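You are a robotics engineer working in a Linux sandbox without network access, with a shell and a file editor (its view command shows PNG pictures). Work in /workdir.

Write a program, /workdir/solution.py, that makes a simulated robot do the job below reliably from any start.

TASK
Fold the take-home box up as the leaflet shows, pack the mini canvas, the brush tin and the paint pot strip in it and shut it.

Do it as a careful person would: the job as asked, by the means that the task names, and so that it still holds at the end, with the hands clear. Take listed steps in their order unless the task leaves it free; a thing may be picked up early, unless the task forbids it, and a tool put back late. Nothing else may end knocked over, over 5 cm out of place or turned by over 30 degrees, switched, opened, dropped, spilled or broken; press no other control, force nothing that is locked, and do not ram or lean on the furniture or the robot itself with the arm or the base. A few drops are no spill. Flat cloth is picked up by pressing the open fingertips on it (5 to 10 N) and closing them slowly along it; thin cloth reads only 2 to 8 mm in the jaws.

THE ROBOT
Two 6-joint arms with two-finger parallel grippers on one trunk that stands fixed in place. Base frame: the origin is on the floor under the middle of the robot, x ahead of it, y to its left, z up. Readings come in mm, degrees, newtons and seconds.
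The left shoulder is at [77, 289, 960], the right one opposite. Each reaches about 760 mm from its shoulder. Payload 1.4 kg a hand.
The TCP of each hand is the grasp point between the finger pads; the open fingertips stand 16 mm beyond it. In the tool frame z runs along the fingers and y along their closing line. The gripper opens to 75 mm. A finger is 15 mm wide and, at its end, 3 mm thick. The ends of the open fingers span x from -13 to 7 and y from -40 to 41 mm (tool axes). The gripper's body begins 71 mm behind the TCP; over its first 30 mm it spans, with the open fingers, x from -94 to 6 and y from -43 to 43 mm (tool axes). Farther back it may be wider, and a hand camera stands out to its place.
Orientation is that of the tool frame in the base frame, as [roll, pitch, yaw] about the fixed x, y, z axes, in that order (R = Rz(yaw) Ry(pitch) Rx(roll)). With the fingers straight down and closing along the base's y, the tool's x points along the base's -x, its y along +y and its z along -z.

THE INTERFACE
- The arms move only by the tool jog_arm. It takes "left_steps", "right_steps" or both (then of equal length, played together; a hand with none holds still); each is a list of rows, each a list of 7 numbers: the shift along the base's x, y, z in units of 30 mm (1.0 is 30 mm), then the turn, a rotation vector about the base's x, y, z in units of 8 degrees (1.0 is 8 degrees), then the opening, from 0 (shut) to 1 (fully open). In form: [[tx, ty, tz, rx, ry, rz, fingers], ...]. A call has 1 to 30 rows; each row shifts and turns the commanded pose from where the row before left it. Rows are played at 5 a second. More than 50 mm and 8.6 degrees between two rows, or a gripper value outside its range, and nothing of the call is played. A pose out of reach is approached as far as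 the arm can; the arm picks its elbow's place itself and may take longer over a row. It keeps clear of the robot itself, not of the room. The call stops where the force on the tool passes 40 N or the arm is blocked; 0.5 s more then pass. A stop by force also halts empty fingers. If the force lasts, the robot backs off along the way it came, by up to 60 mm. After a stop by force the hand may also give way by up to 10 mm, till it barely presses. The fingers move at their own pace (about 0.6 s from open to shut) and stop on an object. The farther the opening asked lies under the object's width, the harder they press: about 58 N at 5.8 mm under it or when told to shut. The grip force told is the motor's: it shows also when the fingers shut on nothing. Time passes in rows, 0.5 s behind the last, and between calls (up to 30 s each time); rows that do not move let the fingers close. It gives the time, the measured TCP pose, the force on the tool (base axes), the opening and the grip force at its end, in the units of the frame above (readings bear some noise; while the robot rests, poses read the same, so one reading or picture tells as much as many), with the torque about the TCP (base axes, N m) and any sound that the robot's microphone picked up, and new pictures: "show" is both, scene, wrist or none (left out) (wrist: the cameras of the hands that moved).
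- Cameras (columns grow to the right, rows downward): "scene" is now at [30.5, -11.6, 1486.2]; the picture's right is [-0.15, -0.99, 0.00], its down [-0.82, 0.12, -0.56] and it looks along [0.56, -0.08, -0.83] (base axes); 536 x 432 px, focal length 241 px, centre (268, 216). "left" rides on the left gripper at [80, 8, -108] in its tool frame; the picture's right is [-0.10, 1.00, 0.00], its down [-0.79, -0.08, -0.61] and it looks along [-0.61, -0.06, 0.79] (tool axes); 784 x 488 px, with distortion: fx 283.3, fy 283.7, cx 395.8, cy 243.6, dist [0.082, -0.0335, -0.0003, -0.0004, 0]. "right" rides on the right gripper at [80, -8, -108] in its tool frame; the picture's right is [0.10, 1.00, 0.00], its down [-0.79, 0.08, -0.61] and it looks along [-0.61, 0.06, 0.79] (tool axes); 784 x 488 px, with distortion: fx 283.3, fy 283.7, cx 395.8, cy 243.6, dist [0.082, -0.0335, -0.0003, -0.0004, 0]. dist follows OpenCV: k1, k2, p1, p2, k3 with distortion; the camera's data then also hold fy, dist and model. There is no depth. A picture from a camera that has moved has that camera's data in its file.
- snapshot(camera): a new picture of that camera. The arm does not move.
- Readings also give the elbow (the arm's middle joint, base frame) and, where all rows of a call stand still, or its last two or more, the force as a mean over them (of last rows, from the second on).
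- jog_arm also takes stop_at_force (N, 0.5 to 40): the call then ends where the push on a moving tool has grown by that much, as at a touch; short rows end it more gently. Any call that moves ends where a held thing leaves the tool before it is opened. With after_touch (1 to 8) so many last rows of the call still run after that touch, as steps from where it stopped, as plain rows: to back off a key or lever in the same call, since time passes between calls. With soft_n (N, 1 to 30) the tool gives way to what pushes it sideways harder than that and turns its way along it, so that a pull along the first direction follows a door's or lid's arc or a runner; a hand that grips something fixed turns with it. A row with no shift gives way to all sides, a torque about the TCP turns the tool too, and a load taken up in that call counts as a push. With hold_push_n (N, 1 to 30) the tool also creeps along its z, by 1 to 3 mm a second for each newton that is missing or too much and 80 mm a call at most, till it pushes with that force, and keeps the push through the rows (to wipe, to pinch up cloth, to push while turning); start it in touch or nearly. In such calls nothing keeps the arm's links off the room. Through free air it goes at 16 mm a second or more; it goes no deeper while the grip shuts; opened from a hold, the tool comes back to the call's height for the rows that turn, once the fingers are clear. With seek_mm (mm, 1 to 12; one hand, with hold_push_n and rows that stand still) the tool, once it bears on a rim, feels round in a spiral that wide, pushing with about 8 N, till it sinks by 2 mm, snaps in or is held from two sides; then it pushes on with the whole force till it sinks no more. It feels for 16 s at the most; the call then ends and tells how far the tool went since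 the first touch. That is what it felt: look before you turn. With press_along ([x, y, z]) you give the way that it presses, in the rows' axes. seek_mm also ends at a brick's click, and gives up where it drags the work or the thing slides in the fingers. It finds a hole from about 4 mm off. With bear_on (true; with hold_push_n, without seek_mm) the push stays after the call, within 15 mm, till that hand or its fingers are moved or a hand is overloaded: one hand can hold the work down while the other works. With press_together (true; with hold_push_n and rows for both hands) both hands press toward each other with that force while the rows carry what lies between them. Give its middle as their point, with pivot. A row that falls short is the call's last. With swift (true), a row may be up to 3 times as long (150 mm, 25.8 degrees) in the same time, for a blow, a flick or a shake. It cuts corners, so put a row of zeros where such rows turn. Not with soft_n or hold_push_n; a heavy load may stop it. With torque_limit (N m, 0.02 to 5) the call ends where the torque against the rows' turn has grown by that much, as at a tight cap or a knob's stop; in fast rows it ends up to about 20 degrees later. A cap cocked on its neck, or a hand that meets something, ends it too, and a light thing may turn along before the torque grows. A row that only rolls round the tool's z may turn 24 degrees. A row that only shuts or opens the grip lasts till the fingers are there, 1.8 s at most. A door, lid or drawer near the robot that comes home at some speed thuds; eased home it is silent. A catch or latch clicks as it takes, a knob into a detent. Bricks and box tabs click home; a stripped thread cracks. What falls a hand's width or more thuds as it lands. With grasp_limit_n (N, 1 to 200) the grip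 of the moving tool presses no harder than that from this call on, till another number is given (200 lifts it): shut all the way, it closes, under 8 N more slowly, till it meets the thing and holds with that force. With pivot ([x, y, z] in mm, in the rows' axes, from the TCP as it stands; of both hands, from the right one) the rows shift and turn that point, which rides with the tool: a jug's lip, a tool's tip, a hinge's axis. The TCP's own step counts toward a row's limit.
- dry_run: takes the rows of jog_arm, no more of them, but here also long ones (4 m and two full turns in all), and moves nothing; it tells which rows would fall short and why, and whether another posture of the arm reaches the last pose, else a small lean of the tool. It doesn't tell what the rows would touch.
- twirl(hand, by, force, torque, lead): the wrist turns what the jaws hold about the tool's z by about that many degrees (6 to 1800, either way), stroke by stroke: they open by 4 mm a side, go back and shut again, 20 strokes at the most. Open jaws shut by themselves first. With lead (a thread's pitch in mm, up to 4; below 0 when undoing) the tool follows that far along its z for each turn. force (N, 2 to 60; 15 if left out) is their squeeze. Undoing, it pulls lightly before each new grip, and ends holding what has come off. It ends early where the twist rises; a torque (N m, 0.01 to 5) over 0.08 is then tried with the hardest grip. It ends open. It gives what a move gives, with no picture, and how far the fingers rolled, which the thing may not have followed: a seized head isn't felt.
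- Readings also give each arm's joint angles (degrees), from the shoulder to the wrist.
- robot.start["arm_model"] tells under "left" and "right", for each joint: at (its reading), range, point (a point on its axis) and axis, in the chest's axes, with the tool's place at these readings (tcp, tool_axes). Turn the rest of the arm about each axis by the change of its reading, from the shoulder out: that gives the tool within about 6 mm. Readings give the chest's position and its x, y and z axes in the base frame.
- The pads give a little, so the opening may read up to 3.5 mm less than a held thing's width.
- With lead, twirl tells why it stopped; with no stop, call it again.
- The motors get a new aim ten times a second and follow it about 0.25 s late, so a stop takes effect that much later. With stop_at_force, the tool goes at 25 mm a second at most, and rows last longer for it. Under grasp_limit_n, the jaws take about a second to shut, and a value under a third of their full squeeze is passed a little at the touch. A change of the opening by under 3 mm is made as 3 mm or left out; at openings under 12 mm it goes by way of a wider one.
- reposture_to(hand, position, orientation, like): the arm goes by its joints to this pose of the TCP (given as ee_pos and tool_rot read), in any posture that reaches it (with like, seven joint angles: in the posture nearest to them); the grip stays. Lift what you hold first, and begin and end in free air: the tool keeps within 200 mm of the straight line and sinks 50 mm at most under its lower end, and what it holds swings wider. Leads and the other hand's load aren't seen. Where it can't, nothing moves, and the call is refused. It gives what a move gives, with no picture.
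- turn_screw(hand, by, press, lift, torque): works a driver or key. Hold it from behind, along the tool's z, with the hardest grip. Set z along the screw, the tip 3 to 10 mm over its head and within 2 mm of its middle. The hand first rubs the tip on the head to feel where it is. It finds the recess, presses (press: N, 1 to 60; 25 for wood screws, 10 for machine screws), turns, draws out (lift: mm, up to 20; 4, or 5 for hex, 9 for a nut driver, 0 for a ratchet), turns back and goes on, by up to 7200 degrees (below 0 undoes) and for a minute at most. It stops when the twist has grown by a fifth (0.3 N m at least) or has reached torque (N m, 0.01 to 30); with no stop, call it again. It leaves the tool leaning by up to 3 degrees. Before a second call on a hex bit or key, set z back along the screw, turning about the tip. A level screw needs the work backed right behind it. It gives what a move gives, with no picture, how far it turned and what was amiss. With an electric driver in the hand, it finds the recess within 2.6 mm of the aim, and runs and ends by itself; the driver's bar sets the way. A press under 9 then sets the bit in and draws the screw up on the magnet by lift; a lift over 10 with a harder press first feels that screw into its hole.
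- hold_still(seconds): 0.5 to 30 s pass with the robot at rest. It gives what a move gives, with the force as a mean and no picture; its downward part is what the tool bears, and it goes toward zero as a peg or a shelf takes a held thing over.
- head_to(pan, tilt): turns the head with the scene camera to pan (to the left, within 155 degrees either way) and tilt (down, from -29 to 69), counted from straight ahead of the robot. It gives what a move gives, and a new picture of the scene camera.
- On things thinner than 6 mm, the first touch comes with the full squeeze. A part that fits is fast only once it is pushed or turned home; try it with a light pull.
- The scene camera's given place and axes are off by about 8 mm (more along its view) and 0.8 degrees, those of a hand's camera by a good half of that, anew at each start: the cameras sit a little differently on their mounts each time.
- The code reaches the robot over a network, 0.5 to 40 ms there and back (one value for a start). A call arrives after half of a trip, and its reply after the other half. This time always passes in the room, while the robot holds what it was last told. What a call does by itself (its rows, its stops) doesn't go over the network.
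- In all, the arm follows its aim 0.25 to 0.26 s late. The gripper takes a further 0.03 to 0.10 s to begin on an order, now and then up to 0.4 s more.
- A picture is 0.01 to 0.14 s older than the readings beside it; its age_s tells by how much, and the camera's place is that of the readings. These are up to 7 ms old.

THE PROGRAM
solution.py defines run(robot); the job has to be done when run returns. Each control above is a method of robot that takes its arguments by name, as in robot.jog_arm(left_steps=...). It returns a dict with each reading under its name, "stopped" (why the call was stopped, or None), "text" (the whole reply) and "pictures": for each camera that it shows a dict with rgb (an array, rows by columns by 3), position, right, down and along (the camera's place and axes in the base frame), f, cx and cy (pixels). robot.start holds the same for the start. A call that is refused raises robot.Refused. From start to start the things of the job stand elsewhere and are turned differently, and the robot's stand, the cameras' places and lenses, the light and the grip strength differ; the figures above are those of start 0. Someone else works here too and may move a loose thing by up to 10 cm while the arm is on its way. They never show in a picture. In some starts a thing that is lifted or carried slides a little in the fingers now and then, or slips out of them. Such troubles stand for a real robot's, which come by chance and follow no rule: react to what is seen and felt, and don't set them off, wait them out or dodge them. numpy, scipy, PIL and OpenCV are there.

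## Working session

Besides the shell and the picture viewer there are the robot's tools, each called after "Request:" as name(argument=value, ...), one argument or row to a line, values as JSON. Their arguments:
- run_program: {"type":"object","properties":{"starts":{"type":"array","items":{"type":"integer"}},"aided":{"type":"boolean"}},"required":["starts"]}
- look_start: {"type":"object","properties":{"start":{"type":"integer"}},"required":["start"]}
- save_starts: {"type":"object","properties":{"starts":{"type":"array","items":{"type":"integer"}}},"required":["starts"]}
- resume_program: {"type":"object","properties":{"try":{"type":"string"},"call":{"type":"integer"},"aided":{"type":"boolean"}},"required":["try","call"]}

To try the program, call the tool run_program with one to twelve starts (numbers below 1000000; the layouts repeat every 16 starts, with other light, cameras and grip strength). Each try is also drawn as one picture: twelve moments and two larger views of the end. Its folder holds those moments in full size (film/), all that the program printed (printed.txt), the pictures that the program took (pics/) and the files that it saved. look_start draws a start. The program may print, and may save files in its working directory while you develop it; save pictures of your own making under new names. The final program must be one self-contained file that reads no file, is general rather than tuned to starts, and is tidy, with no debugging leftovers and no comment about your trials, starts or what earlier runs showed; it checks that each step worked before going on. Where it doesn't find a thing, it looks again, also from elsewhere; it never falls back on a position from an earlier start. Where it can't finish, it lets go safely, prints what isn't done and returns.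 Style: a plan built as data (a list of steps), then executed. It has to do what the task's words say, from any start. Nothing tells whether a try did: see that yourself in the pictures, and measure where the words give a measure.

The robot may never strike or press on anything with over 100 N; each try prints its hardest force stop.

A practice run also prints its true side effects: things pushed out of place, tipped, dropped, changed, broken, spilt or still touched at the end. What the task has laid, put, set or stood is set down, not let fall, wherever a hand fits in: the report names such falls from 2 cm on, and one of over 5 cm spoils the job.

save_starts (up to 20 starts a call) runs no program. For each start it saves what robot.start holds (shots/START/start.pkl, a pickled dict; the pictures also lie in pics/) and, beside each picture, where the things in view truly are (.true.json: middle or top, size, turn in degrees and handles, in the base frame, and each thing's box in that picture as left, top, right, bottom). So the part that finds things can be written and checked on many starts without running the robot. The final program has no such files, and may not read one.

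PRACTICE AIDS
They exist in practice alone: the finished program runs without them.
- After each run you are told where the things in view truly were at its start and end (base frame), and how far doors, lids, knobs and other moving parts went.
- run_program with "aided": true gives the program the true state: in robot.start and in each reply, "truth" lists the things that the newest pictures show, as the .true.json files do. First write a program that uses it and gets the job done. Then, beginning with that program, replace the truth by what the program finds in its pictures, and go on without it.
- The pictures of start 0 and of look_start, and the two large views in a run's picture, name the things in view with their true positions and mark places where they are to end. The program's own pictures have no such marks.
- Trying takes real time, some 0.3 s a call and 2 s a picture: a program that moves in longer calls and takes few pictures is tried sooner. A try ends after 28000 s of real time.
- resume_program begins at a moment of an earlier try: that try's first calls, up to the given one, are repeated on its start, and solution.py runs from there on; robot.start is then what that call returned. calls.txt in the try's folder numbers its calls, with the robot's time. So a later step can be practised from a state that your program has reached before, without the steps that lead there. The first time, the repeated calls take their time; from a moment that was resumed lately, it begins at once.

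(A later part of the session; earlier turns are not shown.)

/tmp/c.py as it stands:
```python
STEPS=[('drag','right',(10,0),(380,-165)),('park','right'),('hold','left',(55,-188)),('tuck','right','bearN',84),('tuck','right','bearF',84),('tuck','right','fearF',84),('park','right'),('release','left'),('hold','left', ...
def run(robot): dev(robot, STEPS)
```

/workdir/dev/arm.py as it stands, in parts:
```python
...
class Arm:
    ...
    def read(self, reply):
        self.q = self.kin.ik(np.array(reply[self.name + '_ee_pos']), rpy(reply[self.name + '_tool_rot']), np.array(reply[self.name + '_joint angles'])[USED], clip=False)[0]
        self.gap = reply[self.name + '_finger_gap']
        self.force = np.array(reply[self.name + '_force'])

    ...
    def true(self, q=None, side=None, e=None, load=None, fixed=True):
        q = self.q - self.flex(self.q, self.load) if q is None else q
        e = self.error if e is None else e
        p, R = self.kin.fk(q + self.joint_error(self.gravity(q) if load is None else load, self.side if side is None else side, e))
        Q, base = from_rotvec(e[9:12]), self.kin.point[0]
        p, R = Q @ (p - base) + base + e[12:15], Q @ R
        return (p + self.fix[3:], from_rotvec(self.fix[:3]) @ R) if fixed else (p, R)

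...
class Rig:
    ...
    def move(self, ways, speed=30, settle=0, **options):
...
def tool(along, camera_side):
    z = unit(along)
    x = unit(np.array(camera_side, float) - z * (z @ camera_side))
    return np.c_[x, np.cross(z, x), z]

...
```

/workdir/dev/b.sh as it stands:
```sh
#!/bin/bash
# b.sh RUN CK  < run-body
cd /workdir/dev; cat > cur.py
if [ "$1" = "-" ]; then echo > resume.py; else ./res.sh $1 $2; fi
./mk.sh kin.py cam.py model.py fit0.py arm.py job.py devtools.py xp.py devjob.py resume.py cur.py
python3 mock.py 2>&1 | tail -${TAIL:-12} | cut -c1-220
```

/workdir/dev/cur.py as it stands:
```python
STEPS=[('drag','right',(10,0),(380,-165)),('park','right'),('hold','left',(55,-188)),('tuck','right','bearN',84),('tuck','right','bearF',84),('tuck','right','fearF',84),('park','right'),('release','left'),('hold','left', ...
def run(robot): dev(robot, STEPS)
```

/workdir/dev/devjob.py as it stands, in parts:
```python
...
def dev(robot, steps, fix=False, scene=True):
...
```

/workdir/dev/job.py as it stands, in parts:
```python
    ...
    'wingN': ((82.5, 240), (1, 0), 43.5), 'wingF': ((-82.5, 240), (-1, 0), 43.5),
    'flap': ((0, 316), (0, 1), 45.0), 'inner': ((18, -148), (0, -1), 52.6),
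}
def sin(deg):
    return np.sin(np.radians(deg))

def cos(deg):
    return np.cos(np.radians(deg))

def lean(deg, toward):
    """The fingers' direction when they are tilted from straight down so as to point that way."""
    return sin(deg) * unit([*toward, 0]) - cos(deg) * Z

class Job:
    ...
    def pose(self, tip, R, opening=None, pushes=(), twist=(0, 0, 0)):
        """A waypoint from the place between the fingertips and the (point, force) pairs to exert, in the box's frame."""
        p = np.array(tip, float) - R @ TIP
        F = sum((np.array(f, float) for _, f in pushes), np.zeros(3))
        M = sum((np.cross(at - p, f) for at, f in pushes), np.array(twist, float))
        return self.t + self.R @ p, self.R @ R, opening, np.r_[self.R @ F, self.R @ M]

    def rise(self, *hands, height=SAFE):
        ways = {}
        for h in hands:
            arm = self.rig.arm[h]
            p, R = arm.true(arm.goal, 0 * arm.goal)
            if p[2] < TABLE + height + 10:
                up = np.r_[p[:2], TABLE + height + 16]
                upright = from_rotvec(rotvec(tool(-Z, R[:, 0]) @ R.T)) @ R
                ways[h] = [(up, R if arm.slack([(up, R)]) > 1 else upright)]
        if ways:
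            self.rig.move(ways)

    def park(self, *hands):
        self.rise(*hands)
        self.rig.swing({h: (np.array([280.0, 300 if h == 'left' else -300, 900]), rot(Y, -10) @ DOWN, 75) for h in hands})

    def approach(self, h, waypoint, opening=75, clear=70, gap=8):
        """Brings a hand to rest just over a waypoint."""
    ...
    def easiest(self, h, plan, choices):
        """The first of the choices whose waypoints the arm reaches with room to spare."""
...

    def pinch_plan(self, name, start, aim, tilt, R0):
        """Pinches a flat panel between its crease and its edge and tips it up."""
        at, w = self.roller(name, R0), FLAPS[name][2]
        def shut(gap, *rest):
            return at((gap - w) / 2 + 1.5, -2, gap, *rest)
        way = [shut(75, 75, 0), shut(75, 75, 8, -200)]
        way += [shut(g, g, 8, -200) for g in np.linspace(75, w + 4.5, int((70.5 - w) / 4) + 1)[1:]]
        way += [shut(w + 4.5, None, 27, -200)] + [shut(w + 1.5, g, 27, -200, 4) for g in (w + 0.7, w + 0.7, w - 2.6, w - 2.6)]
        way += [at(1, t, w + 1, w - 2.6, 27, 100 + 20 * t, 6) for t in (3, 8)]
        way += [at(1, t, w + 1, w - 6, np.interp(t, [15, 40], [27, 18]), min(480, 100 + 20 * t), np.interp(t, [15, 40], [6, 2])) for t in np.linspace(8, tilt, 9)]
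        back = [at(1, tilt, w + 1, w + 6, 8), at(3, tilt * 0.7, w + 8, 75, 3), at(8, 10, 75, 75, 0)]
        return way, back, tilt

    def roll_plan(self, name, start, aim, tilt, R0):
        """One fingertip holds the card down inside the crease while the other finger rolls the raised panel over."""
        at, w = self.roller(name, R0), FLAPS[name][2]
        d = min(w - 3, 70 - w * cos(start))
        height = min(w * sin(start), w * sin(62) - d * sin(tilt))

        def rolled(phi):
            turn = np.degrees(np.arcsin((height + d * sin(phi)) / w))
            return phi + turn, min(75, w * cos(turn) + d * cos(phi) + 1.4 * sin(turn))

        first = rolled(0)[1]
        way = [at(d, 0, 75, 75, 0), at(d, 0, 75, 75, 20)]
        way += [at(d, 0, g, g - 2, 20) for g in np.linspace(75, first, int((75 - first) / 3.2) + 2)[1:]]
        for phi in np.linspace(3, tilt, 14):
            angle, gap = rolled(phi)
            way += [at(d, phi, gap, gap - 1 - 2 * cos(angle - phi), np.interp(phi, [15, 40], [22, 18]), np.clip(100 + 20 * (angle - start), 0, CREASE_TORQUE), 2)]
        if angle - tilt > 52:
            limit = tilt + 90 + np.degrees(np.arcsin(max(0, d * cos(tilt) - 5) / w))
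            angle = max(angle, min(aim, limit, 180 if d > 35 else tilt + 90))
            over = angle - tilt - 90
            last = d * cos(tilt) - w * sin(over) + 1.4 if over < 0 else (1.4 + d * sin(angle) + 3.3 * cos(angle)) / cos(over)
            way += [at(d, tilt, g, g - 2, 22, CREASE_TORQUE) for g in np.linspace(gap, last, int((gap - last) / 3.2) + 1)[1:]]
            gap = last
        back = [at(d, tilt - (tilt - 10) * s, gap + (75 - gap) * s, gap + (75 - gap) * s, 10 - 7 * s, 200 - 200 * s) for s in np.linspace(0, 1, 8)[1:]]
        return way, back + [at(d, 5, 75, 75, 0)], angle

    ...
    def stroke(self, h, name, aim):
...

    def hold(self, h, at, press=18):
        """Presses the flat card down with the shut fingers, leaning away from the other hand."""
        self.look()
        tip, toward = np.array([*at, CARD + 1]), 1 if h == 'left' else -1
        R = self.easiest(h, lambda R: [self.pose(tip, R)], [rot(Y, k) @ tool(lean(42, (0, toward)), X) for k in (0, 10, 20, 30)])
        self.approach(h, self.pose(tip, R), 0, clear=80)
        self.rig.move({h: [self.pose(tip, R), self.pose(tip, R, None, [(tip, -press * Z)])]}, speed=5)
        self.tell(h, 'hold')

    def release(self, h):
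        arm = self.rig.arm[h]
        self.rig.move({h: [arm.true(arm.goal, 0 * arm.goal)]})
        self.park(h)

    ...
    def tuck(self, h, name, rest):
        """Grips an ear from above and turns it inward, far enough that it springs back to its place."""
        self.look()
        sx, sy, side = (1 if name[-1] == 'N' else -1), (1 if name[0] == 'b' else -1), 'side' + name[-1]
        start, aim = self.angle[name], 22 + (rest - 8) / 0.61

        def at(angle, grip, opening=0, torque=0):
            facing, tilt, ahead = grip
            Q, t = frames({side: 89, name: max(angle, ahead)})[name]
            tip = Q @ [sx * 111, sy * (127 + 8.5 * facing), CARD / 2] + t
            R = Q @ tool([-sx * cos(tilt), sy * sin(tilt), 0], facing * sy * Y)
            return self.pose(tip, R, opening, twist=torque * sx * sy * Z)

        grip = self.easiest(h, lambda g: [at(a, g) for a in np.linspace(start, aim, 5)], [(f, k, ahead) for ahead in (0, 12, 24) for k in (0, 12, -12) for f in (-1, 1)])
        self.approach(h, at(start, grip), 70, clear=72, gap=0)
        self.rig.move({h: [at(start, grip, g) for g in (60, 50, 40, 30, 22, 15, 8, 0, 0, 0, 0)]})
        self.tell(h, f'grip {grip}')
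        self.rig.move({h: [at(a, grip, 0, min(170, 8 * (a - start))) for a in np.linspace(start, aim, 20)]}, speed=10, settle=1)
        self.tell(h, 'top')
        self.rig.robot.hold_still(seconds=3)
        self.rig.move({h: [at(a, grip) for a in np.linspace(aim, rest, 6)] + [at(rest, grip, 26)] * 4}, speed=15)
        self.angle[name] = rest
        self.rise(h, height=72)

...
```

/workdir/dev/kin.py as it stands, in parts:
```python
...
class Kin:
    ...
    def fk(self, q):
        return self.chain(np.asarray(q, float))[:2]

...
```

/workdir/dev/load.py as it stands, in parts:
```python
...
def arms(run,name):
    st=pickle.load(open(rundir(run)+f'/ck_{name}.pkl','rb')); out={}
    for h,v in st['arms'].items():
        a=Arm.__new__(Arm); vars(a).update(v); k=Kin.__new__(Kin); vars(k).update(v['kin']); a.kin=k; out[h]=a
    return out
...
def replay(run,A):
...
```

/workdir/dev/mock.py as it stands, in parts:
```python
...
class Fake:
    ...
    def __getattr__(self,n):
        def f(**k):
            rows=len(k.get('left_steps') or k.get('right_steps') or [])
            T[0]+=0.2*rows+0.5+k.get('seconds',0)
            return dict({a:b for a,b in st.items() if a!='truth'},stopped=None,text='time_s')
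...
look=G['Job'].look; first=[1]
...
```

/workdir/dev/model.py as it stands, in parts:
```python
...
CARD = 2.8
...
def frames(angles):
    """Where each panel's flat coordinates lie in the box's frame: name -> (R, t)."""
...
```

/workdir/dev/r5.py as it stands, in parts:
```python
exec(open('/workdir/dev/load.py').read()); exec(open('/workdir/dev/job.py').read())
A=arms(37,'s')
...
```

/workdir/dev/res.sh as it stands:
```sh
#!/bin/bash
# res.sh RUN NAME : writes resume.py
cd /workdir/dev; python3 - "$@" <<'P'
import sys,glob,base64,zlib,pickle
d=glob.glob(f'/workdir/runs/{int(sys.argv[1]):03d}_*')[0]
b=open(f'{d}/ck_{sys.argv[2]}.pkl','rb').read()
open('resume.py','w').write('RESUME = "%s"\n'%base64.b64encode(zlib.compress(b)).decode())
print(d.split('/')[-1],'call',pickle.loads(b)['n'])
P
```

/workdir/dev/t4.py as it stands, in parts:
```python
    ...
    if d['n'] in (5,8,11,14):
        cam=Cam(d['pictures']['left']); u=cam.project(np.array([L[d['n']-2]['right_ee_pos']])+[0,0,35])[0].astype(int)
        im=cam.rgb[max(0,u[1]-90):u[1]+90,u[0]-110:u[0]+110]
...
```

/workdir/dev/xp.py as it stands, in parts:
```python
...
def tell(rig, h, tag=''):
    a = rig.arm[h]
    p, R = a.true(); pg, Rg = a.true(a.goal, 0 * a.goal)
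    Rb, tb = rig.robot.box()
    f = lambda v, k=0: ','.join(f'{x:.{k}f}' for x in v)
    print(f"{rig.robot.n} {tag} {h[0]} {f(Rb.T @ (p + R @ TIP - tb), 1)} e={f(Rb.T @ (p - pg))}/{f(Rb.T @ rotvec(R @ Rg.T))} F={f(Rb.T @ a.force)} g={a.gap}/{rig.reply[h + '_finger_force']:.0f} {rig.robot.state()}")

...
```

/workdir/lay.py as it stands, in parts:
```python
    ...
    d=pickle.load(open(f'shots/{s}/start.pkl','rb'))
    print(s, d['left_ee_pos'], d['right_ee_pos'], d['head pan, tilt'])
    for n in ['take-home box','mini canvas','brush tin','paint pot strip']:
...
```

Request:
resume_program(
  try="037_start3",
  call=111,
  aided=true,
)

```text
start 3: the program ran to its end; ended at 539 s after 94 calls; force stops 0; side effects: kit box front is still touched; picture: runs/040_start3/film.png
truly, at the start (base frame, mm): take-home box middle [417.0, -124.0, 731.0], turned 177.0 degrees; mini canvas middle [399.0, 162.0, 738.0], turned -160.0 degrees; take-home box inside top [417.0, -126.0, 733.0], turned 177.0 degrees; brush tin middle [417.0, 246.0, 738.0], turned 3.0 degrees; paint pot strip middle [281.0, 88.0, 739.0], turned -134.0 degrees; take-home box inner wall middle [427.0, 54.0, 731.0], turned to -0.0 degrees (shut 90.0, open 0.0); take-home box right side middle [304.0, -118.0, 731.0], turned to 0.0 degrees (shut 90.0, open 0.0); take-home box wall top middle [425.0, 24.0, 731.0], turned to -0.0 degrees (shut 90.0, open 0.0); take-home box right front ear middle [311.0, 0.0, 731.0], turned to -0.0 degrees (shut 90.0, open 0.0); take-home box front wall middle [423.0, -6.0, 731.0], turned to -0.0 degrees (shut 90.0, open 0.0); take-home box right back ear middle [298.0, -235.0, 731.0], turned to 0.0 degrees (shut 90.0, open 0.0);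 take-home box back wall middle [411.0, -242.0, 731.0], turned to -0.0 degrees (shut 90.0, open 0.0); take-home box left front ear middle [536.0, -12.0, 731.0], turned to -0.0 degrees (shut 90.0, open 0.0); take-home box left side middle [530.0, -130.0, 731.0], turned to 0.0 degrees (shut 90.0, open 0.0); box leaflet middle [657.0, 44.0, 863.0], turned -90.0 degrees; take-home box right lid wing middle [302.0, -353.0, 731.0], turned to 0.0 degrees (shut 90.0, open 0.0)
truly, at the end (base frame, mm): take-home box middle [436.0, -219.0, 732.0], turned -174.0 degrees; mini canvas middle [399.0, 162.0, 738.0], turned -160.0 degrees; take-home box inside top [437.0, -221.0, 733.0], turned -174.0 degrees; brush tin middle [417.0, 246.0, 738.0], turned 3.0 degrees; paint pot strip middle [281.0, 88.0, 739.0], turned -134.0 degrees; take-home box inner wall middle [419.0, -47.0, 746.0], turned to 31.2 degrees (shut 90.0, open 0.0); take-home box wall top middle [422.0, -72.0, 732.0], turned to 1.0 degrees (shut 90.0, open 0.0); take-home box front wall middle [425.0, -102.0, 731.0], turned to 0.0 degrees (shut 90.0, open 0.0); take-home box right front ear middle [365.0, -133.0, 762.0], turned to 80.3 degrees (shut 90.0, open 0.0); take-home box left front ear middle [491.0, -113.0, 762.0], turned to 64.8 degrees (shut 90.0, open 0.0); take-home box right side middle [346.0, -228.0, 758.0], turned to 80.4 degrees (shut 90.0, open 0.0); take-home box left side middle [527.0, -210.0, 758.0], turned to 79.7 degrees (shut 90.0, open 0.0); take-home box right back ear middle [384.0, -315.0, 763.0], turned to 85.7 degrees (shut 90.0, open 0.0); box leaflet middle [657.0, 44.0, 863.0], turned -90.0 degrees; take-home box left back ear middle [508.0, -305.0, 763.0], turned to 81.4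 degrees (shut 90.0, open 0.0); take-home box back wall middle [448.0, -337.0, 732.0], turned to -0.0 degrees (shut 90.0, open 0.0)
truly, parts that move: take-home box inner wall turns from 90 (shut) to 0 (open) degrees: -0 at the start, -0.1 to 59.5 on the way, 31.2 at the end; take-home box right side turns from 90 (shut) to 0 (open) degrees: 0 at the start, 0 to 137.3 on the way, 80.4 at the end; take-home box wall top turns from 90 (shut) to 0 (open) degrees: -0 at the start, -0.6 to 12.6 on the way, 1 at the end; take-home box right front ear turns from 90 (shut) to 0 (open) degrees: -0 at the start, -6.1 to 146.5 on the way, 80.3 at the end; take-home box front wall turns from 90 (shut) to 0 (open) degrees: -0 at the start, -4.1 to 2 on the way, 0 at the end; take-home box right back ear turns from 90 (shut) to 0 (open) degrees: 0 at the start, -6.1 to 148.3 on the way, 85.7 at the end; take-home box back wall turns from 90 (shut) to 0 (open) degrees: -0 at the start, -2.4 to 1 on the way, -0 at the end; take-home box left front ear turns from 90 (shut) to 0 (open) degrees: -0 at the start, -1.3 to 130.1 on the way, 64.8 at the end
118 dragged r 14.5,-4.9,2.9 e=-2,-0,0/0,0,1 F=-2,-1,-0 g=75.0/0 sideN=80 sideF=79 box=386,-170,731,175,0
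125 hold l 50.5,-190.3,0.2 e=-3,-2,-3/-1,-0,0 F=3,-4,19 g=0.0/39 
129 grip (-1, -12, 0) r 85.7,118.1,21.5 e=1,-0,-5/-1,-1,0 F=-2,1,0 g=2.3/31 sideN=90
132 top r 71.2,63.0,23.8 e=2,0,-2/-0,0,1 F=4,-0,0 g=2.4/31 sideN=88 bearN=148 front=-4 inner=2 box=386,-171,733,174,1
138 grip (1, 0, 0) r -89.3,135.8,21.3 e=-1,1,-5/-0,1,1 F=1,-0,2 g=2.1/50 sideN=81 sideF=90 bearN=87 bearF=-2 front=-1 inner=0
141 top r -58.7,48.1,23.4 e=4,1,-3/1,-2,3 F=-1,-0,-1 g=2.4/50 sideF=85 bearF=141 box=384,-172,732,174,0
148 grip (1, 12, 12) r -76.6,-136.2,20.2 e=-2,-1,-6/-0,-0,-0 F=-4,-0,-0 g=2.1/50 sideF=88 fearF=12 bearF=82
151 top r -50.8,-56.6,21.1 e=-22,-24,-5/-5,7,-4 F=2,-3,0 g=2.7/50 sideF=84 fearF=129 front=2 back=-2 box=425,-164,735,-174,2
163 hold l -59.5,-188.7,0.8 e=-5,-0,-3/-1,1,-0 F=1,-2,17 g=0.0/38 sideF=78 fearF=76 front=-1 back=0 box=409,-171,732,-179,0
167 grip (-1, 0, 0) r 87.7,-120.1,21.0 e=1,-2,-5/-1,1,-0 F=2,1,-0 g=2.1/50 sideN=89
170 top r 67.4,-61.4,22.0 e=-2,1,-4/0,0,1 F=-2,-2,-3 g=2.1/50 sideN=90 fearN=145 front=-4 inner=2
CKPT e 173
stroke inner from 1 to 40 tilt 40 lean 0 side -1 score 38
183 top r 22.6,-172.7,20.2 e=3,-1,-1/1,1,1 F=1,-4,18 g=47.7/12 sideN=81 fearN=82 fearF=97 front=-0 top=5 inner=39 box=410,-176,732,-179,0
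stroke inner from 17 to 72 tilt 40 lean 0 side -1 score 70
   ! 188 stopped in row 17 (right hand): the held thing left the tool; the commanded pose is now th []
188 top r 16.9,-164.5,19.9 e=-1,-2,3/-1,0,-0 F=-0,1,6 g=61.2/1 fearF=99 top=11 box=411,-180,732,-179,0
stroke inner from 19 to 75 tilt 40 lean 0 side -1 score 73
193 top r 20.8,-167.1,22.5 e=2,-3,-1/-1,2,2 F=0,-3,20 g=54.9/0 fearF=119 top=1 inner=19 box=416,-197,732,-178,0
stroke inner from 20 to 77 tilt 40 lean 0 side -1 score 75
198 top r 27.4,-167.9,23.1 e=2,4,1/4,3,2 F=5,-2,28 g=53.8/0 sideN=78 sideF=88 fearF=81 box=436,-217,732,-174,0
stroke inner from 20 to 76 tilt 40 lean 0 side -1 score 74
203 top r 21.3,-156.5,23.1 e=4,-4,-1/-1,-0,0 F=0,-4,21 g=56.7/0 sideN=80 sideF=80 fearN=80 fearF=65 top=13 inner=59 box=435,-219,732,-174,0
CKPT i 205
sideN=80 sideF=80 fearN=80 fearF=65 bearN=86 bearF=81 inner=31 box=436,-219,732,-174,0
```

```bash
cd /workdir; cat > /tmp/a.py <<'E'
exec(open('/workdir/dev/load.py').read())
A=arms(40,'e')
for d,B,ang in replay(40,A):
    if 146<=d['n']<=155:
        print(d['n'],d['call'],len(d['kw'].get('right_steps',[])),d['stopped'],'q',A['right'].q.round(0),'cmd',A['right'].q_cmd.round(0),'Fr',d['right_force'],'Fl',d['left_force'],d['left_ee_pos'],B[1][:2],d['right_elbow'])
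E
python3 /tmp/a.py; ls runs/040_start3/film | head -30; cat runs/040_start3/calls.txt | sed -n 148,153p | cut -c1-150
```

```text
146 jog_arm 6 None q [ 21.  56.  74.  50.  76. 109.] cmd [ 22.  55.  77.  47.  76. 112.] Fr [0.5, -0.8, 0.5] Fl [-2.0, 2.8, 19.2] [350.9, 30.1, 749.7] [ 383. -172.] [283.0, -216.0, 1108.2]
147 jog_arm 4 None q [ 21.  56.  76.  48.  76. 109.] cmd [ 22.  52.  79.  46.  78. 112.] Fr [3.8, 0.8, -1.1] Fl [-1.2, 3.4, 20.4] [350.9, 30.1, 749.7] [ 383. -172.] [282.0, -214.0, 1109.0]
148 jog_arm 11 None q [ 21.  55.  76.  47.  77. 110.] cmd [ 22.  52.  79.  46.  78. 112.] Fr [4.1, 0.0, -0.2] Fl [-2.0, 1.7, 20.1] [350.8, 30.0, 749.7] [ 383. -172.] [280.8, -214.0, 1110.0]
149 jog_arm 30 None q [26. 73. 39. 78. 88.  6.] cmd [ 28.  69.  45.  77.  94. -21.] Fr [-2.8, -0.3, 0.3] Fl [-1.3, 2.1, 19.3] [351.9, 29.5, 749.9] [ 403. -170.] [305.9, -181.9, 1036.0]
150 jog_arm 11 None q [ 28.  70.  45.  70.  90. -15.] cmd [ 28.  69.  45.  77.  94. -21.] Fr [7.8, 5.8, -0.7] Fl [-1.6, 1.3, 18.0] [351.5, 28.9, 749.6] [ 424. -165.] [296.9, -176.0, 1050.7]
151 jog_arm 4 None q [ 27.  70.  45.  70.  91. -15.] cmd [ 27.  72.  43.  79.  95. -22.] Fr [-2.3, 2.8, 0.4] Fl [-0.8, 0.2, 18.8] [351.6, 28.7, 749.6] [ 425. -164.] [298.1, -176.9, 1049.7]
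152 hold_still 0 None q [ 27.  70.  44.  71.  91. -16.] cmd [ 27.  72.  43.  79.  95. -22.] Fr [-1.7, 2.7, 1.0] Fl [-1.0, 0.6, 18.8] [351.6, 28.7, 749.6] [ 425. -165.] [298.1, -176.9, 1049.7]
153 jog_arm 21 None q [23. 71. 44. 76. 82. 39.] cmd [22. 68. 48. 75. 80. 40.] Fr [3.7, 2.2, -1.2] Fl [-0.8, 0.6, 18.7] [351.4, 27.8, 749.6] [ 409. -171.] [310.0, -194.9, 1042.9]
154 jog_arm 2 None q [23. 68. 41. 83. 81. 38.] cmd [22. 65. 43. 83. 80. 39.] Fr [0.3, 0.2, -0.6] Fl [-1.3, 1.7, 18.6] [351.4, 27.8, 749.6] [ 409. -171.] [305.0, -197.8, 1058.1]
155 jog_arm 3 None q [26. 51. 60. 71. 90. 42.] cmd [26. 48. 63. 69. 91. 44.] Fr [4.0, 1.7, 0.2] Fl [-2.1, 1.7, 18.6] [351.4, 27.8, 749.6] [ 409. -171.] [263.9, -201.9, 1124.8]
00_230s.png
01_243s.png
02_275s.png
03_292s.png
04_309s.png
05_330s.png
06_367s.png
07_390s.png
08_436s.png
09_460s.png
10_517s.png
11_539s.png
148 383.5 s jog_arm
149 390.2 s jog_arm
150 392.9 s jog_arm
151 394.2 s jog_arm
152 397.7 s hold_still
153 402.7 s jog_arm
```

```bash
cd /workdir; cat > /tmp/a.py <<'E'
exec(open('/workdir/dev/load.py').read())
A=arms(40,'e')
print(A['right'].kin.range.T)
for d,B,ang in replay(40,A):
    if 148<=d['n']<=153:
        a=A['right']
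        print(d['n'],d['right_moment'],d['right_ee_pos'],d['right_tool_rot'],d['right_joint angles'],'cmd',a.kin.fk(a.q_cmd)[0].round(0))
E
python3 /tmp/a.py
```

```text
[[-148.  -88.    2.  -88.    2. -118.]
 [ 173.  118.  175.   88.  178.  118.]]
148 [0.13, 0.02, -0.04] [479.0, -53.9, 765.4] [-176.5, -12.7, 91.0] [21.2, 55.5, 0.0, 76.2, 47.2, 76.9, 109.9] cmd [480. -49. 783.]
149 [0.17, -0.06, -0.42] [448.9, -100.1, 771.4] [178.9, -10.3, -160.6] [25.7, 73.2, 0.0, 38.8, 78.1, 87.8, 6.3] cmd [ 452. -122.  785.]
150 [0.33, -0.03, -1.08] [466.9, -101.5, 768.4] [179.2, -4.9, -137.3] [27.6, 69.8, 0.0, 44.8, 70.4, 90.5, -15.0] cmd [ 452. -122.  785.]
151 [0.29, -0.09, -1.12] [468.4, -104.5, 767.5] [179.3, -5.0, -137.2] [27.3, 70.0, 0.0, 44.6, 70.4, 90.6, -15.5] cmd [ 451. -138.  772.]
152 [0.39, -0.1, -0.99] [469.2, -105.0, 767.5] [179.2, -5.0, -136.5] [27.3, 70.0, 0.0, 44.5, 70.4, 90.6, -16.1] cmd [ 451. -138.  772.]
153 [-0.07, -0.02, 0.03] [444.2, -83.4, 770.5] [-179.4, -14.0, 163.2] [22.7, 71.6, 0.0, 43.5, 76.2, 81.6, 38.6] cmd [441. -82. 783.]
```

View /workdir/runs/040_start3/film/07_390s.png

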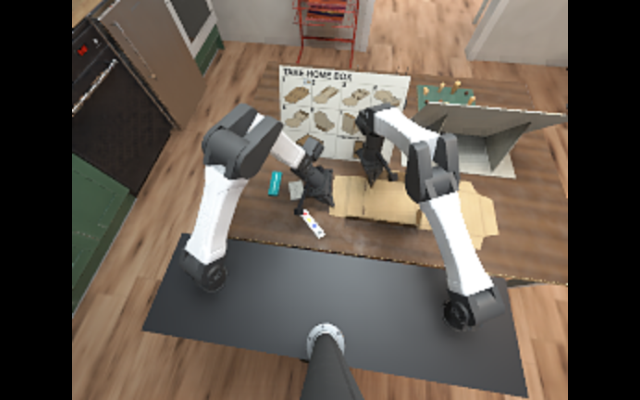

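```bash
cd /workdir/dev; python3 - <<'E'
s=open('job.py').read()
s=s.replace("tip = Q @ [sx * 111, sy * (127 + 8.5 * facing), CARD / 2] + t","tip = Q @ [sx * 117, sy * (128 + 10 * facing), CARD / 2] + t")
s=s.replace("[(f, k, ahead) for ahead in (0, 12, 24) for k in (0, 12, -12) for f in (-1, 1)])","[(f, k, ahead) for k in (0, -12) for ahead in (0, 12, 24) for f in (-1, 1)])")
s=s.replace("    def release(",'''    def steady(self, h, x, lean):
        """Steadies the blank by its raised inner wall."""
        self.look()
        Q, t = frames(self.angle)['inner']
        R = Q @ tool([sin(lean), cos(lean), 0], X)
        at = Q @ [x, -184, CARD / 2] + t
        self.approach(h, self.pose(at + 30 * Q @ -Y, R), 40, clear=70, gap=0)
        self.rig.move({h: [self.pose(at, R, g) for g in (40, 30, 22, 15, 8, 0, 0, 0, 0)]}, speed=10)
        self.tell(h, 'steady')

    def release(''')
s=s.replace("""        self.rig.move({h: [arm.true(arm.goal, 0 * arm.goal)]})
        self.park(h)""","""        p, R = arm.true(arm.goal, 0 * arm.goal)
        self.rig.move({h: [(p, R, 30)] * 4 + [(p - 30 * R[:, 2], R)]})
        self.park(h)""")
open('job.py','w').write(s)
E
for x in "65,0 -65,0" "70,-15 -70,20" "70,15 -70,35"; do set -- $x; TAIL=30 ./b.sh 37 i <<E
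STEPS=[('drag','right',(10,0),(385,-165)),('park','right'),('steady','left',$1),('tuck','right','bearN',84),('tuck','right','bearF',84),('tuck','right','fearF',84),('park','right'),('release','left'),('steady','left',$2),('tuck','right','fearN',84),('park','right'),('release','left'),('ck','e')]
def run(robot): dev(robot, STEPS)
E
done
```

```text
037_start3 call 135
  near: ('tuck', 'right', 'fearF') [('r cam other-body', -35), ('r cam other-wrist', -8), ('r cam other-fing', -3)]
  near: ('tuck', 'right', 'fearN') [('r body other-cam', -23), ('r fing other-cam', 1)]

mock ok: sim 146s cpu 1.9s
037_start3 call 135
  near: ('tuck', 'right', 'fearF') [('r cam other-body', -33), ('r cam other-fing', 0)]
Traceback (most recent call last):
  File "/workdir/dev/mock.py", line 60, in <module>
    t=time.time(); G['run'](Fake()); print(f'mock ok: sim {T[0]:.0f}s cpu {time.time()-t:.1f}s')
                   ~~~~~~~~^^^^^^^^
  File "solution.py", line 986, in run
    def run(robot): dev(robot, STEPS)
                    ~~~^^^^^^^^^^^^^^
  File "solution.py", line 976, in dev
    getattr(job, step[0])(*step[1:])
    ~~~~~~~~~~~~~~~~~~~~~^^^^^^^^^^^
  File "solution.py", line 747, in steady
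    self.approach(h, self.pose(at + 30 * Q @ -Y, R), 40, clear=70, gap=0)
    ~~~~~~~~~~~~~^^^^^^^^^^^^^^^^^^^^^^^^^^^^^^^^^^^^^^^^^^^^^^^^^^^^^^^^
  File "solution.py", line 619, in approach
    self.rig.swing({h: (np.r_[p[:2], max(p[2] + gap, TABLE + clear + 16)], R, opening)})
    ~~~~~~~~~~~~~~^^^^^^^^^^^^^^^^^^^^^^^^^^^^^^^^^^^^^^^^^^^^^^^^^^^^^^^^^^^^^^^^^^^^^^
  File "solution.py", line 511, in swing
    raise Trouble(f'the {h} hand cannot reach {np.round(p)} {q}')
x.Trouble: the left hand cannot reach [486.  27. 826.] None
037_start3 call 135
  near: ('tuck', 'right', 'fearF') [('r cam other-body', -35), ('r cam other-wrist', -35), ('r body other-body', 4), ('r cam other-fing', 6)]
Traceback (most recent call last):
  File "/workdir/dev/mock.py", line 60, in <module>
    t=time.time(); G['run'](Fake()); print(f'mock ok: sim {T[0]:.0f}s cpu {time.time()-t:.1f}s')
                   ~~~~~~~~^^^^^^^^
  File "solution.py", line 986, in run
    def run(robot): dev(robot, STEPS)
                    ~~~^^^^^^^^^^^^^^
  File "solution.py", line 976, in dev
    getattr(job, step[0])(*step[1:])
    ~~~~~~~~~~~~~~~~~~~~~^^^^^^^^^^^
  File "solution.py", line 747, in steady
    self.approach(h, self.pose(at + 30 * Q @ -Y, R), 40, clear=70, gap=0)
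    ~~~~~~~~~~~~~^^^^^^^^^^^^^^^^^^^^^^^^^^^^^^^^^^^^^^^^^^^^^^^^^^^^^^^^
  File "solution.py", line 619, in approach
    self.rig.swing({h: (np.r_[p[:2], max(p[2] + gap, TABLE + clear + 16)], R, opening)})
    ~~~~~~~~~~~~~~^^^^^^^^^^^^^^^^^^^^^^^^^^^^^^^^^^^^^^^^^^^^^^^^^^^^^^^^^^^^^^^^^^^^^^
  File "solution.py", line 511, in swing
    raise Trouble(f'the {h} hand cannot reach {np.round(p)} {q}')
x.Trouble: the left hand cannot reach [490.  25. 829.] None
```

```bash
cd /workdir/dev; python3 - <<'E'
s=open('job.py').read()
a=s.index("    def steady("); b=s.index("    def release(")
s=s[:a]+'''    def curl(self, h, aim):
        """Grips the inner wall by its faces and turns it up, keeping its crease down on the table."""
        self.look()

        def at(angle, slant, opening=0, back=0, press=0, torque=0):
            Q, t = frames({'inner': angle})['inner']
            return self.pose(Q @ [18, -180, CARD / 2] + t - back * Y, Q @ tool([sin(slant), cos(slant), 0], X), opening, [(np.array([18, -151, 0]), -press * Z)], -torque * X)

        slant = self.easiest(h, lambda k: [at(a, k) for a in (32, 70, aim)], (0, -10, -20))
        self.approach(h, at(32, slant, back=42), 30, clear=50, gap=2)
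        self.rig.move({h: [at(32, slant, g) for g in (30, 22, 15, 8, 0, 0, 0, 0)]}, speed=8)
        self.tell(h, 'grip')
        self.rig.move({h: [at(a, slant, press=min(12, a - 30), torque=min(300, 20 * (a - 32))) for a in np.linspace(32, aim, 14)]}, speed=10, settle=1)
        self.tell(h, 'top')
        self.rig.robot.hold_still(seconds=3)
        rest = 0.555 * aim
        self.rig.move({h: [at(a, slant) for a in np.linspace(aim, rest, 6)]}, speed=15)
        self.angle['inner'] = rest
        self.release(h)

'''+s[b:]
s=s.replace("""        p, R = arm.true(arm.goal, 0 * arm.goal)
        self.rig.move({h: [(p, R, 30)] * 4 + [(p - 30 * R[:, 2], R)]})
        self.park(h)""","""        p, R = arm.true(arm.goal, 0 * arm.goal)
        self.rig.move({h: [(p, R)] + [(p, R, 20)] * 3 + [(p - 32 * R[:, 2], R)]})
        self.rise(h, height=60)""")
s=s.replace("'inner': ((18, -148)","'inner': ((22, -148)")
open('job.py','w').write(s)
E
TAIL=30 ./b.sh 40 e <<'E'
STEPS=[('park','right'),('release','left'),('park','left'),('drag','right',(10,0),(385,-160)),('crease','right','inner',18),('park','right'),('ck','p'),('curl','left',104),('ck','c'),('roll_front','left')]
def run(robot): dev(robot, STEPS)
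E
```

```text
040_start3 call 173
stroke inner from 1 to 35 tilt 35 lean 0 side -1 score 32
  near: ('crease', 'right', 'inner') [('r fing fearF', 0), ('r fing fearN', 7)]
  near: ('roll_front', 'left') [('l fing inner', 6)]

mock ok: sim 108s cpu 1.2s
```

```bash
cd /workdir/dev; TAIL=30 ./b.sh 40 e <<'E'
def once(job,h,name,aim):
    job.look(); job.stroke(h,name,aim); job.tell(h,'rest')
STEPS=[('park','right'),('release','left'),('park','left'),('drag','right',(10,0),(385,-160)),(once,'right','inner',45),('park','right'),('ck','p'),('curl','left',104),('ck','c'),('roll_front','left')]
def run(robot): dev(robot, STEPS)
E
```

```text
040_start3 call 173
stroke inner from 1 to 40 tilt 40 lean 0 side -1 score 38
  near: (<function once at 0x7febff5c3060>, 'right', 'inner') [('r fing fearF', 0), ('r fing fearN', 6)]
  near: ('roll_front', 'left') [('l fing inner', 7)]

mock ok: sim 108s cpu 1.1s
```

Request:
resume_program(
  try="040_start3",
  call=173,
  aided=true,
)

```text
start 3: the program crashed; ended at 538 s after 52 calls; force stops 1, the hardest at 40 N; side effects: none; picture: runs/041_start3/film.png
truly, at the start (base frame, mm): take-home box middle [417.0, -124.0, 731.0], turned 177.0 degrees; mini canvas middle [399.0, 162.0, 738.0], turned -160.0 degrees; take-home box inside top [417.0, -126.0, 733.0], turned 177.0 degrees; brush tin middle [417.0, 246.0, 738.0], turned 3.0 degrees; paint pot strip middle [281.0, 88.0, 739.0], turned -134.0 degrees; take-home box inner wall middle [427.0, 54.0, 731.0], turned to -0.0 degrees (shut 90.0, open 0.0); take-home box right side middle [304.0, -118.0, 731.0], turned to 0.0 degrees (shut 90.0, open 0.0); take-home box wall top middle [425.0, 24.0, 731.0], turned to -0.0 degrees (shut 90.0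, open 0.0); take-home box right front ear middle [311.0, 0.0, 731.0], turned to -0.0 degrees (shut 90.0, open 0.0); take-home box front wall middle [423.0, -6.0, 731.0], turned to -0.0 degrees (shut 90.0, open 0.0); take-home box right back ear middle [298.0, -235.0, 731.0], turned to 0.0 degrees (shut 90.0, open 0.0); take-home box back wall middle [411.0, -242.0, 731.0], turned to -0.0 degrees (shut 90.0, open 0.0); take-home box left front ear middle [536.0, -12.0, 731.0], turned to -0.0 degrees (shut 90.0, open 0.0); take-home box left side middle [530.0, -130.0, 731.0], turned to 0.0 degrees (shut 90.0, open 0.0); box leaflet middle [657.0, 44.0, 863.0], turned -90.0 degrees; take-home box right lid wing middle [302.0, -353.0, 731.0], turned to 0.0 degrees (shut 90.0, open 0.0)
truly, at the end (base frame, mm): take-home box middle [393.0, -185.0, 732.0], turned -179.0 degrees; mini canvas middle [399.0, 162.0, 738.0], turned -160.0 degrees; take-home box inside top [393.0, -186.0, 733.0], turned -179.0 degrees; brush tin middle [417.0, 246.0, 738.0], turned 3.0 degrees; paint pot strip middle [263.0, 157.0, 739.0], turned -129.0 degrees; take-home box right front ear middle [328.0, -94.0, 762.0], turned to 82.5 degrees (shut 90.0, open 0.0); take-home box front wall middle [390.0, -66.0, 732.0], turned to 0.0 degrees (shut 90.0, open 0.0); take-home box left front ear middle [455.0, -88.0, 764.0], turned to 75.5 degrees (shut 90.0, open 0.0); take-home box wall top middle [390.0, -36.0, 732.0], turned to -0.1 degrees (shut 90.0, open 0.0); take-home box inner wall middle [389.0, -7.0, 732.0], turned to 0.1 degrees (shut 90.0, open 0.0); take-home box right side middle [302.0, -186.0, 758.0], turned to 80.5 degrees (shut 90.0, open 0.0); take-home box right back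 ear middle [332.0, -276.0, 762.0], turned to 86.0 degrees (shut 90.0, open 0.0); take-home box left side middle [485.0, -183.0, 758.0], turned to 77.5 degrees (shut 90.0, open 0.0); take-home box right lid wing middle [295.0, -421.0, 732.0], turned to 0.1 degrees (shut 90.0, open 0.0); take-home box back wall middle [395.0, -303.0, 731.0], turned to 0.0 degrees (shut 90.0, open 0.0); take-home box left back ear middle [458.0, -276.0, 764.0], turned to 81.7 degrees (shut 90.0, open 0.0)
truly, parts that move: take-home box inner wall turns from 90 (shut) to 0 (open) degrees: -0 at the start, -0.1 to 3.9 on the way, 0.1 at the end; take-home box right side turns from 90 (shut) to 0 (open) degrees: 0 at the start, 0 to 91.5 on the way, 80.5 at the end; take-home box wall top turns from 90 (shut) to 0 (open) degrees: -0 at the start, -0.3 to 1.7 on the way, -0.1 at the end; take-home box right front ear turns from 90 (shut) to 0 (open) degrees: -0 at the start, -0.4 to 146.5 on the way, 82.5 at the end; take-home box front wall turns from 90 (shut) to 0 (open) degrees: -0 at the start, -4.1 to 2 on the way, 0 at the end; take-home box right back ear turns from 90 (shut) to 0 (open) degrees: 0 at the start, -0.4 to 148.3 on the way, 86 at the end; take-home box back wall turns from 90 (shut) to 0 (open) degrees: -0 at the start, -2.4 to 1 on the way, 0 at the end; take-home box left front ear turns from 90 (shut) to 0 (open) degrees: -0 at the start, -1.2 to 130.1 on the way, 75.5 at the end
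185 dragged r 15.2,-3.6,3.1 e=-1,0,0/0,0,-0 F=-2,-0,-1 g=75.0/0 sideN=81 sideF=78 fearN=83 fearF=75 bearN=86 bearF=82 box=391,-164,731,-179,0
stroke inner from 1 to 40 tilt 40 lean 0 side -1 score 38
   ! 191 stopped in row 15 (right hand): the force on the tool passed its limit at 40 N (the readin []
191 top r 24.1,-178.9,4.6 e=0,-1,3/-0,-0,-0 F=-1,-3,3 g=48.2/2 inner=4 box=393,-168,732,-179,0
193 rest r 24.0,-186.8,10.7 e=-0,-0,1/-1,0,-0 F=2,3,0 g=75.0/0 inner=1 box=393,-173,732,-179,0
CKPT p 195
199 grip l 6.1,-171.5,20.6 e=-11,4,4/1,1,0 F=2,-1,2 g=0.0/39 
202 top l 6.0,-164.6,2.3 e=-11,-9,-27/-3,2,0 F=-5,2,4 g=0.0/39 box=393,-184,731,-179,0
CKPT c 206
224 85 l 19.4,-80.7,77.6 e=1,-2,-0/0,-1,-1 F=-2,1,-2 g=74.5/0 
Traceback (most recent call last):
  File "solution.py", line 998, in run
    def run(robot): dev(robot, STEPS)
                    ~~~^^^^^^^^^^^^^^
  File "solution.py", line 986, in dev
    getattr(job, step[0])(*step[1:])
    ~~~~~~~~~~~~~~~~~~~~~^^^^^^^^^^^
  File "solution.py", line 821, in roll_front
    self.rig.follow(h, [lift(84, 45, 58 + (tilt - 58) * min(1, 2 * s), 75 + (gap - 75) * s) for s in np.linspace(0, 1, 8)[1:]], 8, tries=1)
    ~~~~~~~~~~~~~~~^^^^^^^^^^^^^^^^^^^^^^^^^^^^^^^^^^^^^^^^^^^^^^^^^^^^^^^^^^^^^^^^^^^^^^^^^^^^^^^^^^^^^^^^^^^^^^^^^^^^^^^^^^^^^^^^^^^^^^^^
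  File "solution.py", line 493, in follow
    path = self.joint_path(arm, [(p, R, opening, lever @ force)], speed)
  File "solution.py", line 434, in joint_path
    raise Trouble(f'the {arm.name} hand cannot reach {np.round(p)} {np.round(q)}')
<run_path>.Trouble: the left hand cannot reach [372. -73. 811.] [ 32.  61. 121. -88.  42.  88.]
```

```bash
cd /workdir; cat > /tmp/a.py <<'E'
exec(open('/workdir/dev/load.py').read())
for run,a,b in ((41,186,193),(40,178,184),(37,113,118)):
  A=arms(40,'e')
  for d,B,ang in replay(run,A):
    if a<=d['n']<=b:
        print(run,d['n'],d['call'],len(d['kw'].get('right_steps',[])),d['right_force'],d['right_moment'],d['right_finger_gap'],d['right_finger_force'],d['right_ee_pos'],d['stopped'])
E
python3 /tmp/a.py
```

```text
41 186 jog_arm 1 [-0.1, 0.9, -1.1] [-0.02, -0.02, 0.0] 75.0 0.1 [383.3, -157.0, 778.6] None
41 187 jog_arm 2 [-0.4, -0.2, -0.6] [-0.03, -0.07, -0.06] 75.0 0.1 [383.3, -158.3, 820.7] None
41 188 jog_arm 5 [-2.4, -2.3, 0.1] [-0.01, -0.07, 0.03] 75.0 0.1 [368.1, 10.8, 818.9] None
41 189 jog_arm 7 [0.8, 0.4, 1.5] [0.0, 0.06, 0.02] 75.0 0.1 [364.1, 8.8, 754.5] None
41 190 jog_arm 4 [3.5, 2.6, -1.2] [-0.07, 0.02, -0.03] 75.0 0.0 [365.2, 7.3, 755.5] None
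41 191 jog_arm 30 [1.3, 2.6, 2.7] [-0.11, 0.0, -0.01] 48.2 2.4 [367.2, 9.8, 749.4] stopped in row 15 (right hand): the force on the tool passed its limit at 40 N (the readings are from after the stop); the commanded pose is now the measured one
41 192 hold_still 0 [0.4, 0.4, 1.3] [-0.04, -0.03, 0.03] 51.2 0.1 [366.6, 10.3, 749.8] None
41 193 jog_arm 16 [-2.4, -2.6, 0.5] [-0.01, -0.02, 0.06] 75.0 0.1 [367.5, 11.7, 757.8] None
40 178 jog_arm 0 [1.4, 0.8, -0.2] [-0.06, 0.07, -0.02] 75.0 0.2 [279.4, -300.8, 897.7] None
40 179 jog_arm 10 [-3.4, -2.7, -1.5] [-0.05, -0.06, 0.06] 75.0 0.0 [387.3, 0.8, 814.3] None
40 180 jog_arm 7 [0.5, 0.3, 2.3] [0.01, 0.02, 0.03] 75.0 0.1 [384.7, 1.5, 752.2] None
40 181 jog_arm 4 [3.4, 2.8, -0.7] [0.0, -0.02, -0.03] 75.0 0.0 [387.7, 0.2, 756.5] None
40 182 jog_arm 30 [-0.6, 4.6, 18.3] [-0.44, 0.05, -0.21] 48.4 6.8 [388.5, -11.4, 757.3] None
40 183 jog_arm 7 [-0.6, 3.9, 18.1] [-0.35, -0.01, -0.18] 47.7 11.9 [388.7, -17.7, 760.6] None
40 184 hold_still 0 [-0.5, 1.7, 17.0] [-0.34, 0.07, -0.14] 47.7 12.0 [388.6, -17.9, 760.7] None
37 113 jog_arm 16 [-4.0, -3.4, -0.2] [-0.05, -0.08, 0.04] 75.0 0.0 [410.7, -4.2, 816.0] None
37 114 jog_arm 7 [0.4, 0.2, 1.3] [-0.04, 0.01, 0.01] 75.0 0.0 [409.2, -3.2, 754.5] None
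37 115 jog_arm 4 [4.6, 2.7, -1.0] [-0.01, 0.01, 0.04] 75.0 0.1 [409.4, -2.6, 754.1] None
37 116 jog_arm 30 [1.0, 4.8, 17.1] [-0.37, 0.18, -0.24] 48.3 8.6 [411.9, -15.8, 757.5] None
37 117 jog_arm 7 [-0.6, 1.5, 19.6] [-0.31, -0.1, -0.04] 47.7 5.6 [410.6, -24.3, 759.6] None
37 118 hold_still 0 [-0.2, 1.5, 19.5] [-0.34, -0.03, -0.01] 47.7 5.5 [410.9, -24.3, 759.7] None
```

```bash
cd /workdir/dev; python3 - <<'E'
s=open('job.py').read()
a=s.index("    def pinch_plan("); b=s.index("    def roll_plan(")
s=s[:a]+s[a:b].replace("27","22")+s[b:]
open('job.py','w').write(s)
E
cp cur.py /tmp/c.py; TAIL=30 ./b.sh 40 e < /tmp/c.py
```

```text
040_start3 call 173
stroke inner from 1 to 40 tilt 40 lean 0 side -1 score 38
  near: (<function once at 0x7f5f08bd3060>, 'right', 'inner') [('r fing fearF', 0), ('r fing fearN', 6)]
  near: ('roll_front', 'left') [('l fing inner', 7)]

mock ok: sim 107s cpu 1.1s
```

Request:
resume_program(
  try="040_start3",
  call=173,
  aided=true,
)

```text
start 3: the program ran to its end; ended at 575 s after 88 calls; force stops 0; side effects: kit box inner is still touched; picture: runs/042_start3/film.png
truly, at the start (base frame, mm): take-home box middle [417.0, -124.0, 731.0], turned 177.0 degrees; mini canvas middle [399.0, 162.0, 738.0], turned -160.0 degrees; take-home box inside top [417.0, -126.0, 733.0], turned 177.0 degrees; brush tin middle [417.0, 246.0, 738.0], turned 3.0 degrees; paint pot strip middle [281.0, 88.0, 739.0], turned -134.0 degrees; take-home box inner wall middle [427.0, 54.0, 731.0], turned to -0.0 degrees (shut 90.0, open 0.0); take-home box right side middle [304.0, -118.0, 731.0], turned to 0.0 degrees (shut 90.0, open 0.0); take-home box wall top middle [425.0, 24.0, 731.0], turned to -0.0 degrees (shut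 90.0, open 0.0); take-home box right front ear middle [311.0, 0.0, 731.0], turned to -0.0 degrees (shut 90.0, open 0.0); take-home box front wall middle [423.0, -6.0, 731.0], turned to -0.0 degrees (shut 90.0, open 0.0); take-home box right back ear middle [298.0, -235.0, 731.0], turned to 0.0 degrees (shut 90.0, open 0.0); take-home box back wall middle [411.0, -242.0, 731.0], turned to -0.0 degrees (shut 90.0, open 0.0); take-home box left front ear middle [536.0, -12.0, 731.0], turned to -0.0 degrees (shut 90.0, open 0.0); take-home box left side middle [530.0, -130.0, 731.0], turned to 0.0 degrees (shut 90.0, open 0.0); box leaflet middle [657.0, 44.0, 863.0], turned -90.0 degrees; take-home box right lid wing middle [302.0, -353.0, 731.0], turned to 0.0 degrees (shut 90.0, open 0.0)
truly, at the end (base frame, mm): take-home box middle [414.0, -266.0, 732.0], turned -176.0 degrees; mini canvas middle [399.0, 162.0, 738.0], turned -160.0 degrees; take-home box inside top [414.0, -268.0, 733.0], turned -176.0 degrees; brush tin middle [417.0, 246.0, 738.0], turned 3.0 degrees; paint pot strip middle [263.0, 157.0, 739.0], turned -130.0 degrees; take-home box inner wall middle [403.0, -104.0, 755.0], turned to 64.1 degrees (shut 90.0, open 0.0); take-home box wall top middle [404.0, -118.0, 731.0], turned to 0.2 degrees (shut 90.0, open 0.0); take-home box front wall middle [406.0, -148.0, 731.0], turned to -0.0 degrees (shut 90.0, open 0.0); take-home box right front ear middle [345.0, -179.0, 762.0], turned to 82.5 degrees (shut 90.0, open 0.0); take-home box left front ear middle [472.0, -166.0, 764.0], turned to 75.2 degrees (shut 90.0, open 0.0); take-home box right side middle [323.0, -272.0, 758.0], turned to 80.4 degrees (shut 90.0, open 0.0); take-home box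 right back ear middle [358.0, -361.0, 763.0], turned to 85.8 degrees (shut 90.0, open 0.0); take-home box left side middle [506.0, -260.0, 758.0], turned to 77.2 degrees (shut 90.0, open 0.0); take-home box back wall middle [422.0, -384.0, 732.0], turned to -0.0 degrees (shut 90.0, open 0.0); take-home box left back ear middle [484.0, -354.0, 764.0], turned to 81.5 degrees (shut 90.0, open 0.0); take-home box right lid wing middle [327.0, -507.0, 732.0], turned to 0.1 degrees (shut 90.0, open 0.0)
truly, parts that move: take-home box inner wall turns from 90 (shut) to 0 (open) degrees: -0 at the start, -0 to 97.7 on the way, 64.1 at the end; take-home box right side turns from 90 (shut) to 0 (open) degrees: 0 at the start, 0 to 80.8 on the way, 80.4 at the end; take-home box wall top turns from 90 (shut) to 0 (open) degrees: -0 at the start, -1.2 to 5.2 on the way, 0.2 at the end; take-home box right front ear turns from 90 (shut) to 0 (open) degrees: -0 at the start, -0 to 82.7 on the way, 82.5 at the end; take-home box front wall turns from 90 (shut) to 0 (open) degrees: -0 at the start, -1 to 1.7 on the way, -0 at the end; take-home box right back ear turns from 90 (shut) to 0 (open) degrees: 0 at the start, 0 to 86.4 on the way, 85.8 at the end; take-home box back wall turns from 90 (shut) to 0 (open) degrees: -0 at the start, -0 to 2.8 on the way, -0 at the end; take-home box left front ear turns from 90 (shut) to 0 (open) degrees: -0 at the start, -0 to 95.9 on the way, 75.2 at the end
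185 dragged r 15.5,-3.3,3.2 e=-0,-0,0/0,0,0 F=-1,0,-0 g=75.0/0 sideN=81 sideF=78 fearN=83 fearF=75 bearN=86 bearF=82 box=391,-163,731,-179,0
stroke inner from 1 to 40 tilt 40 lean 0 side -1 score 38
   ! 192 stopped in row 6 (right hand): the held thing left the tool; the commanded pose is now the []
192 top r 22.9,-176.7,24.2 e=-1,-2,4/-1,0,0 F=1,-0,2 g=47.3/0 sideF=80 fearF=96 inner=14 box=399,-171,732,-176,0
194 rest r 16.4,-189.3,13.5 e=-4,-3,4/-1,1,-1 F=2,2,0 g=75.0/0 sideF=77 fearF=76
CKPT p 196
200 grip l 12.2,-189.5,19.8 e=-10,4,3/1,1,1 F=2,-2,4 g=2.0/50 top=5 inner=24 box=402,-189,732,-177,0
203 top l 5.9,-142.5,38.8 e=-13,18,10/4,2,0 F=-3,6,14 g=2.1/50 top=2 inner=98
CKPT c 207
224 85 l 20.5,-146.6,79.5 e=-1,-1,2/1,-1,-1 F=-0,-1,-2 g=75.0/0 front=1 top=-0 inner=56 back=3 box=415,-248,742,-175,5
243 flat l 19.6,-167.3,51.8 e=1,-3,0/-1,-0,0 F=3,-4,0 g=39.1/0 back=0 box=414,-266,731,-175,0
251 down l 18.3,-166.1,33.3 e=-1,-0,0/-1,-0,0 F=-3,5,-1 g=30.1/0 
261 shut l 19.7,-167.7,25.1 e=-2,5,6/1,0,0 F=2,-2,6 g=11.3/4 front=-0 inner=64
sideN=80 sideF=77 fearN=82 fearF=75 bearN=86 bearF=82 inner=64 box=414,-266,732,-176,0
```

```bash
cd /workdir/dev; python3 - <<'E'
s=open('job.py').read()
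s=s.replace("def hold(self, h, at, press=18):","def hold(self, h, at, tilt=42, press=18):").replace("tool(lean(42, (0, toward)), X)","tool(lean(tilt, (0, toward)), X)")
open('job.py','w').write(s)
E
TAIL=30 ./b.sh 42 c <<'E'
STEPS=[('park','left'),('drag','right',(10,0),(385,-150)),('hold','right',(18,20),22,22),('ck','h'),('roll_front','left')]
def run(robot): dev(robot, STEPS)
E
```

```text
042_start3 call 207
  near: ('hold', 'right', (18, 20)) [('r body bearF', 8)]
  near: ('roll_front', 'left') [('l fing inner', 6)]

mock ok: sim 62s cpu 0.7s
```

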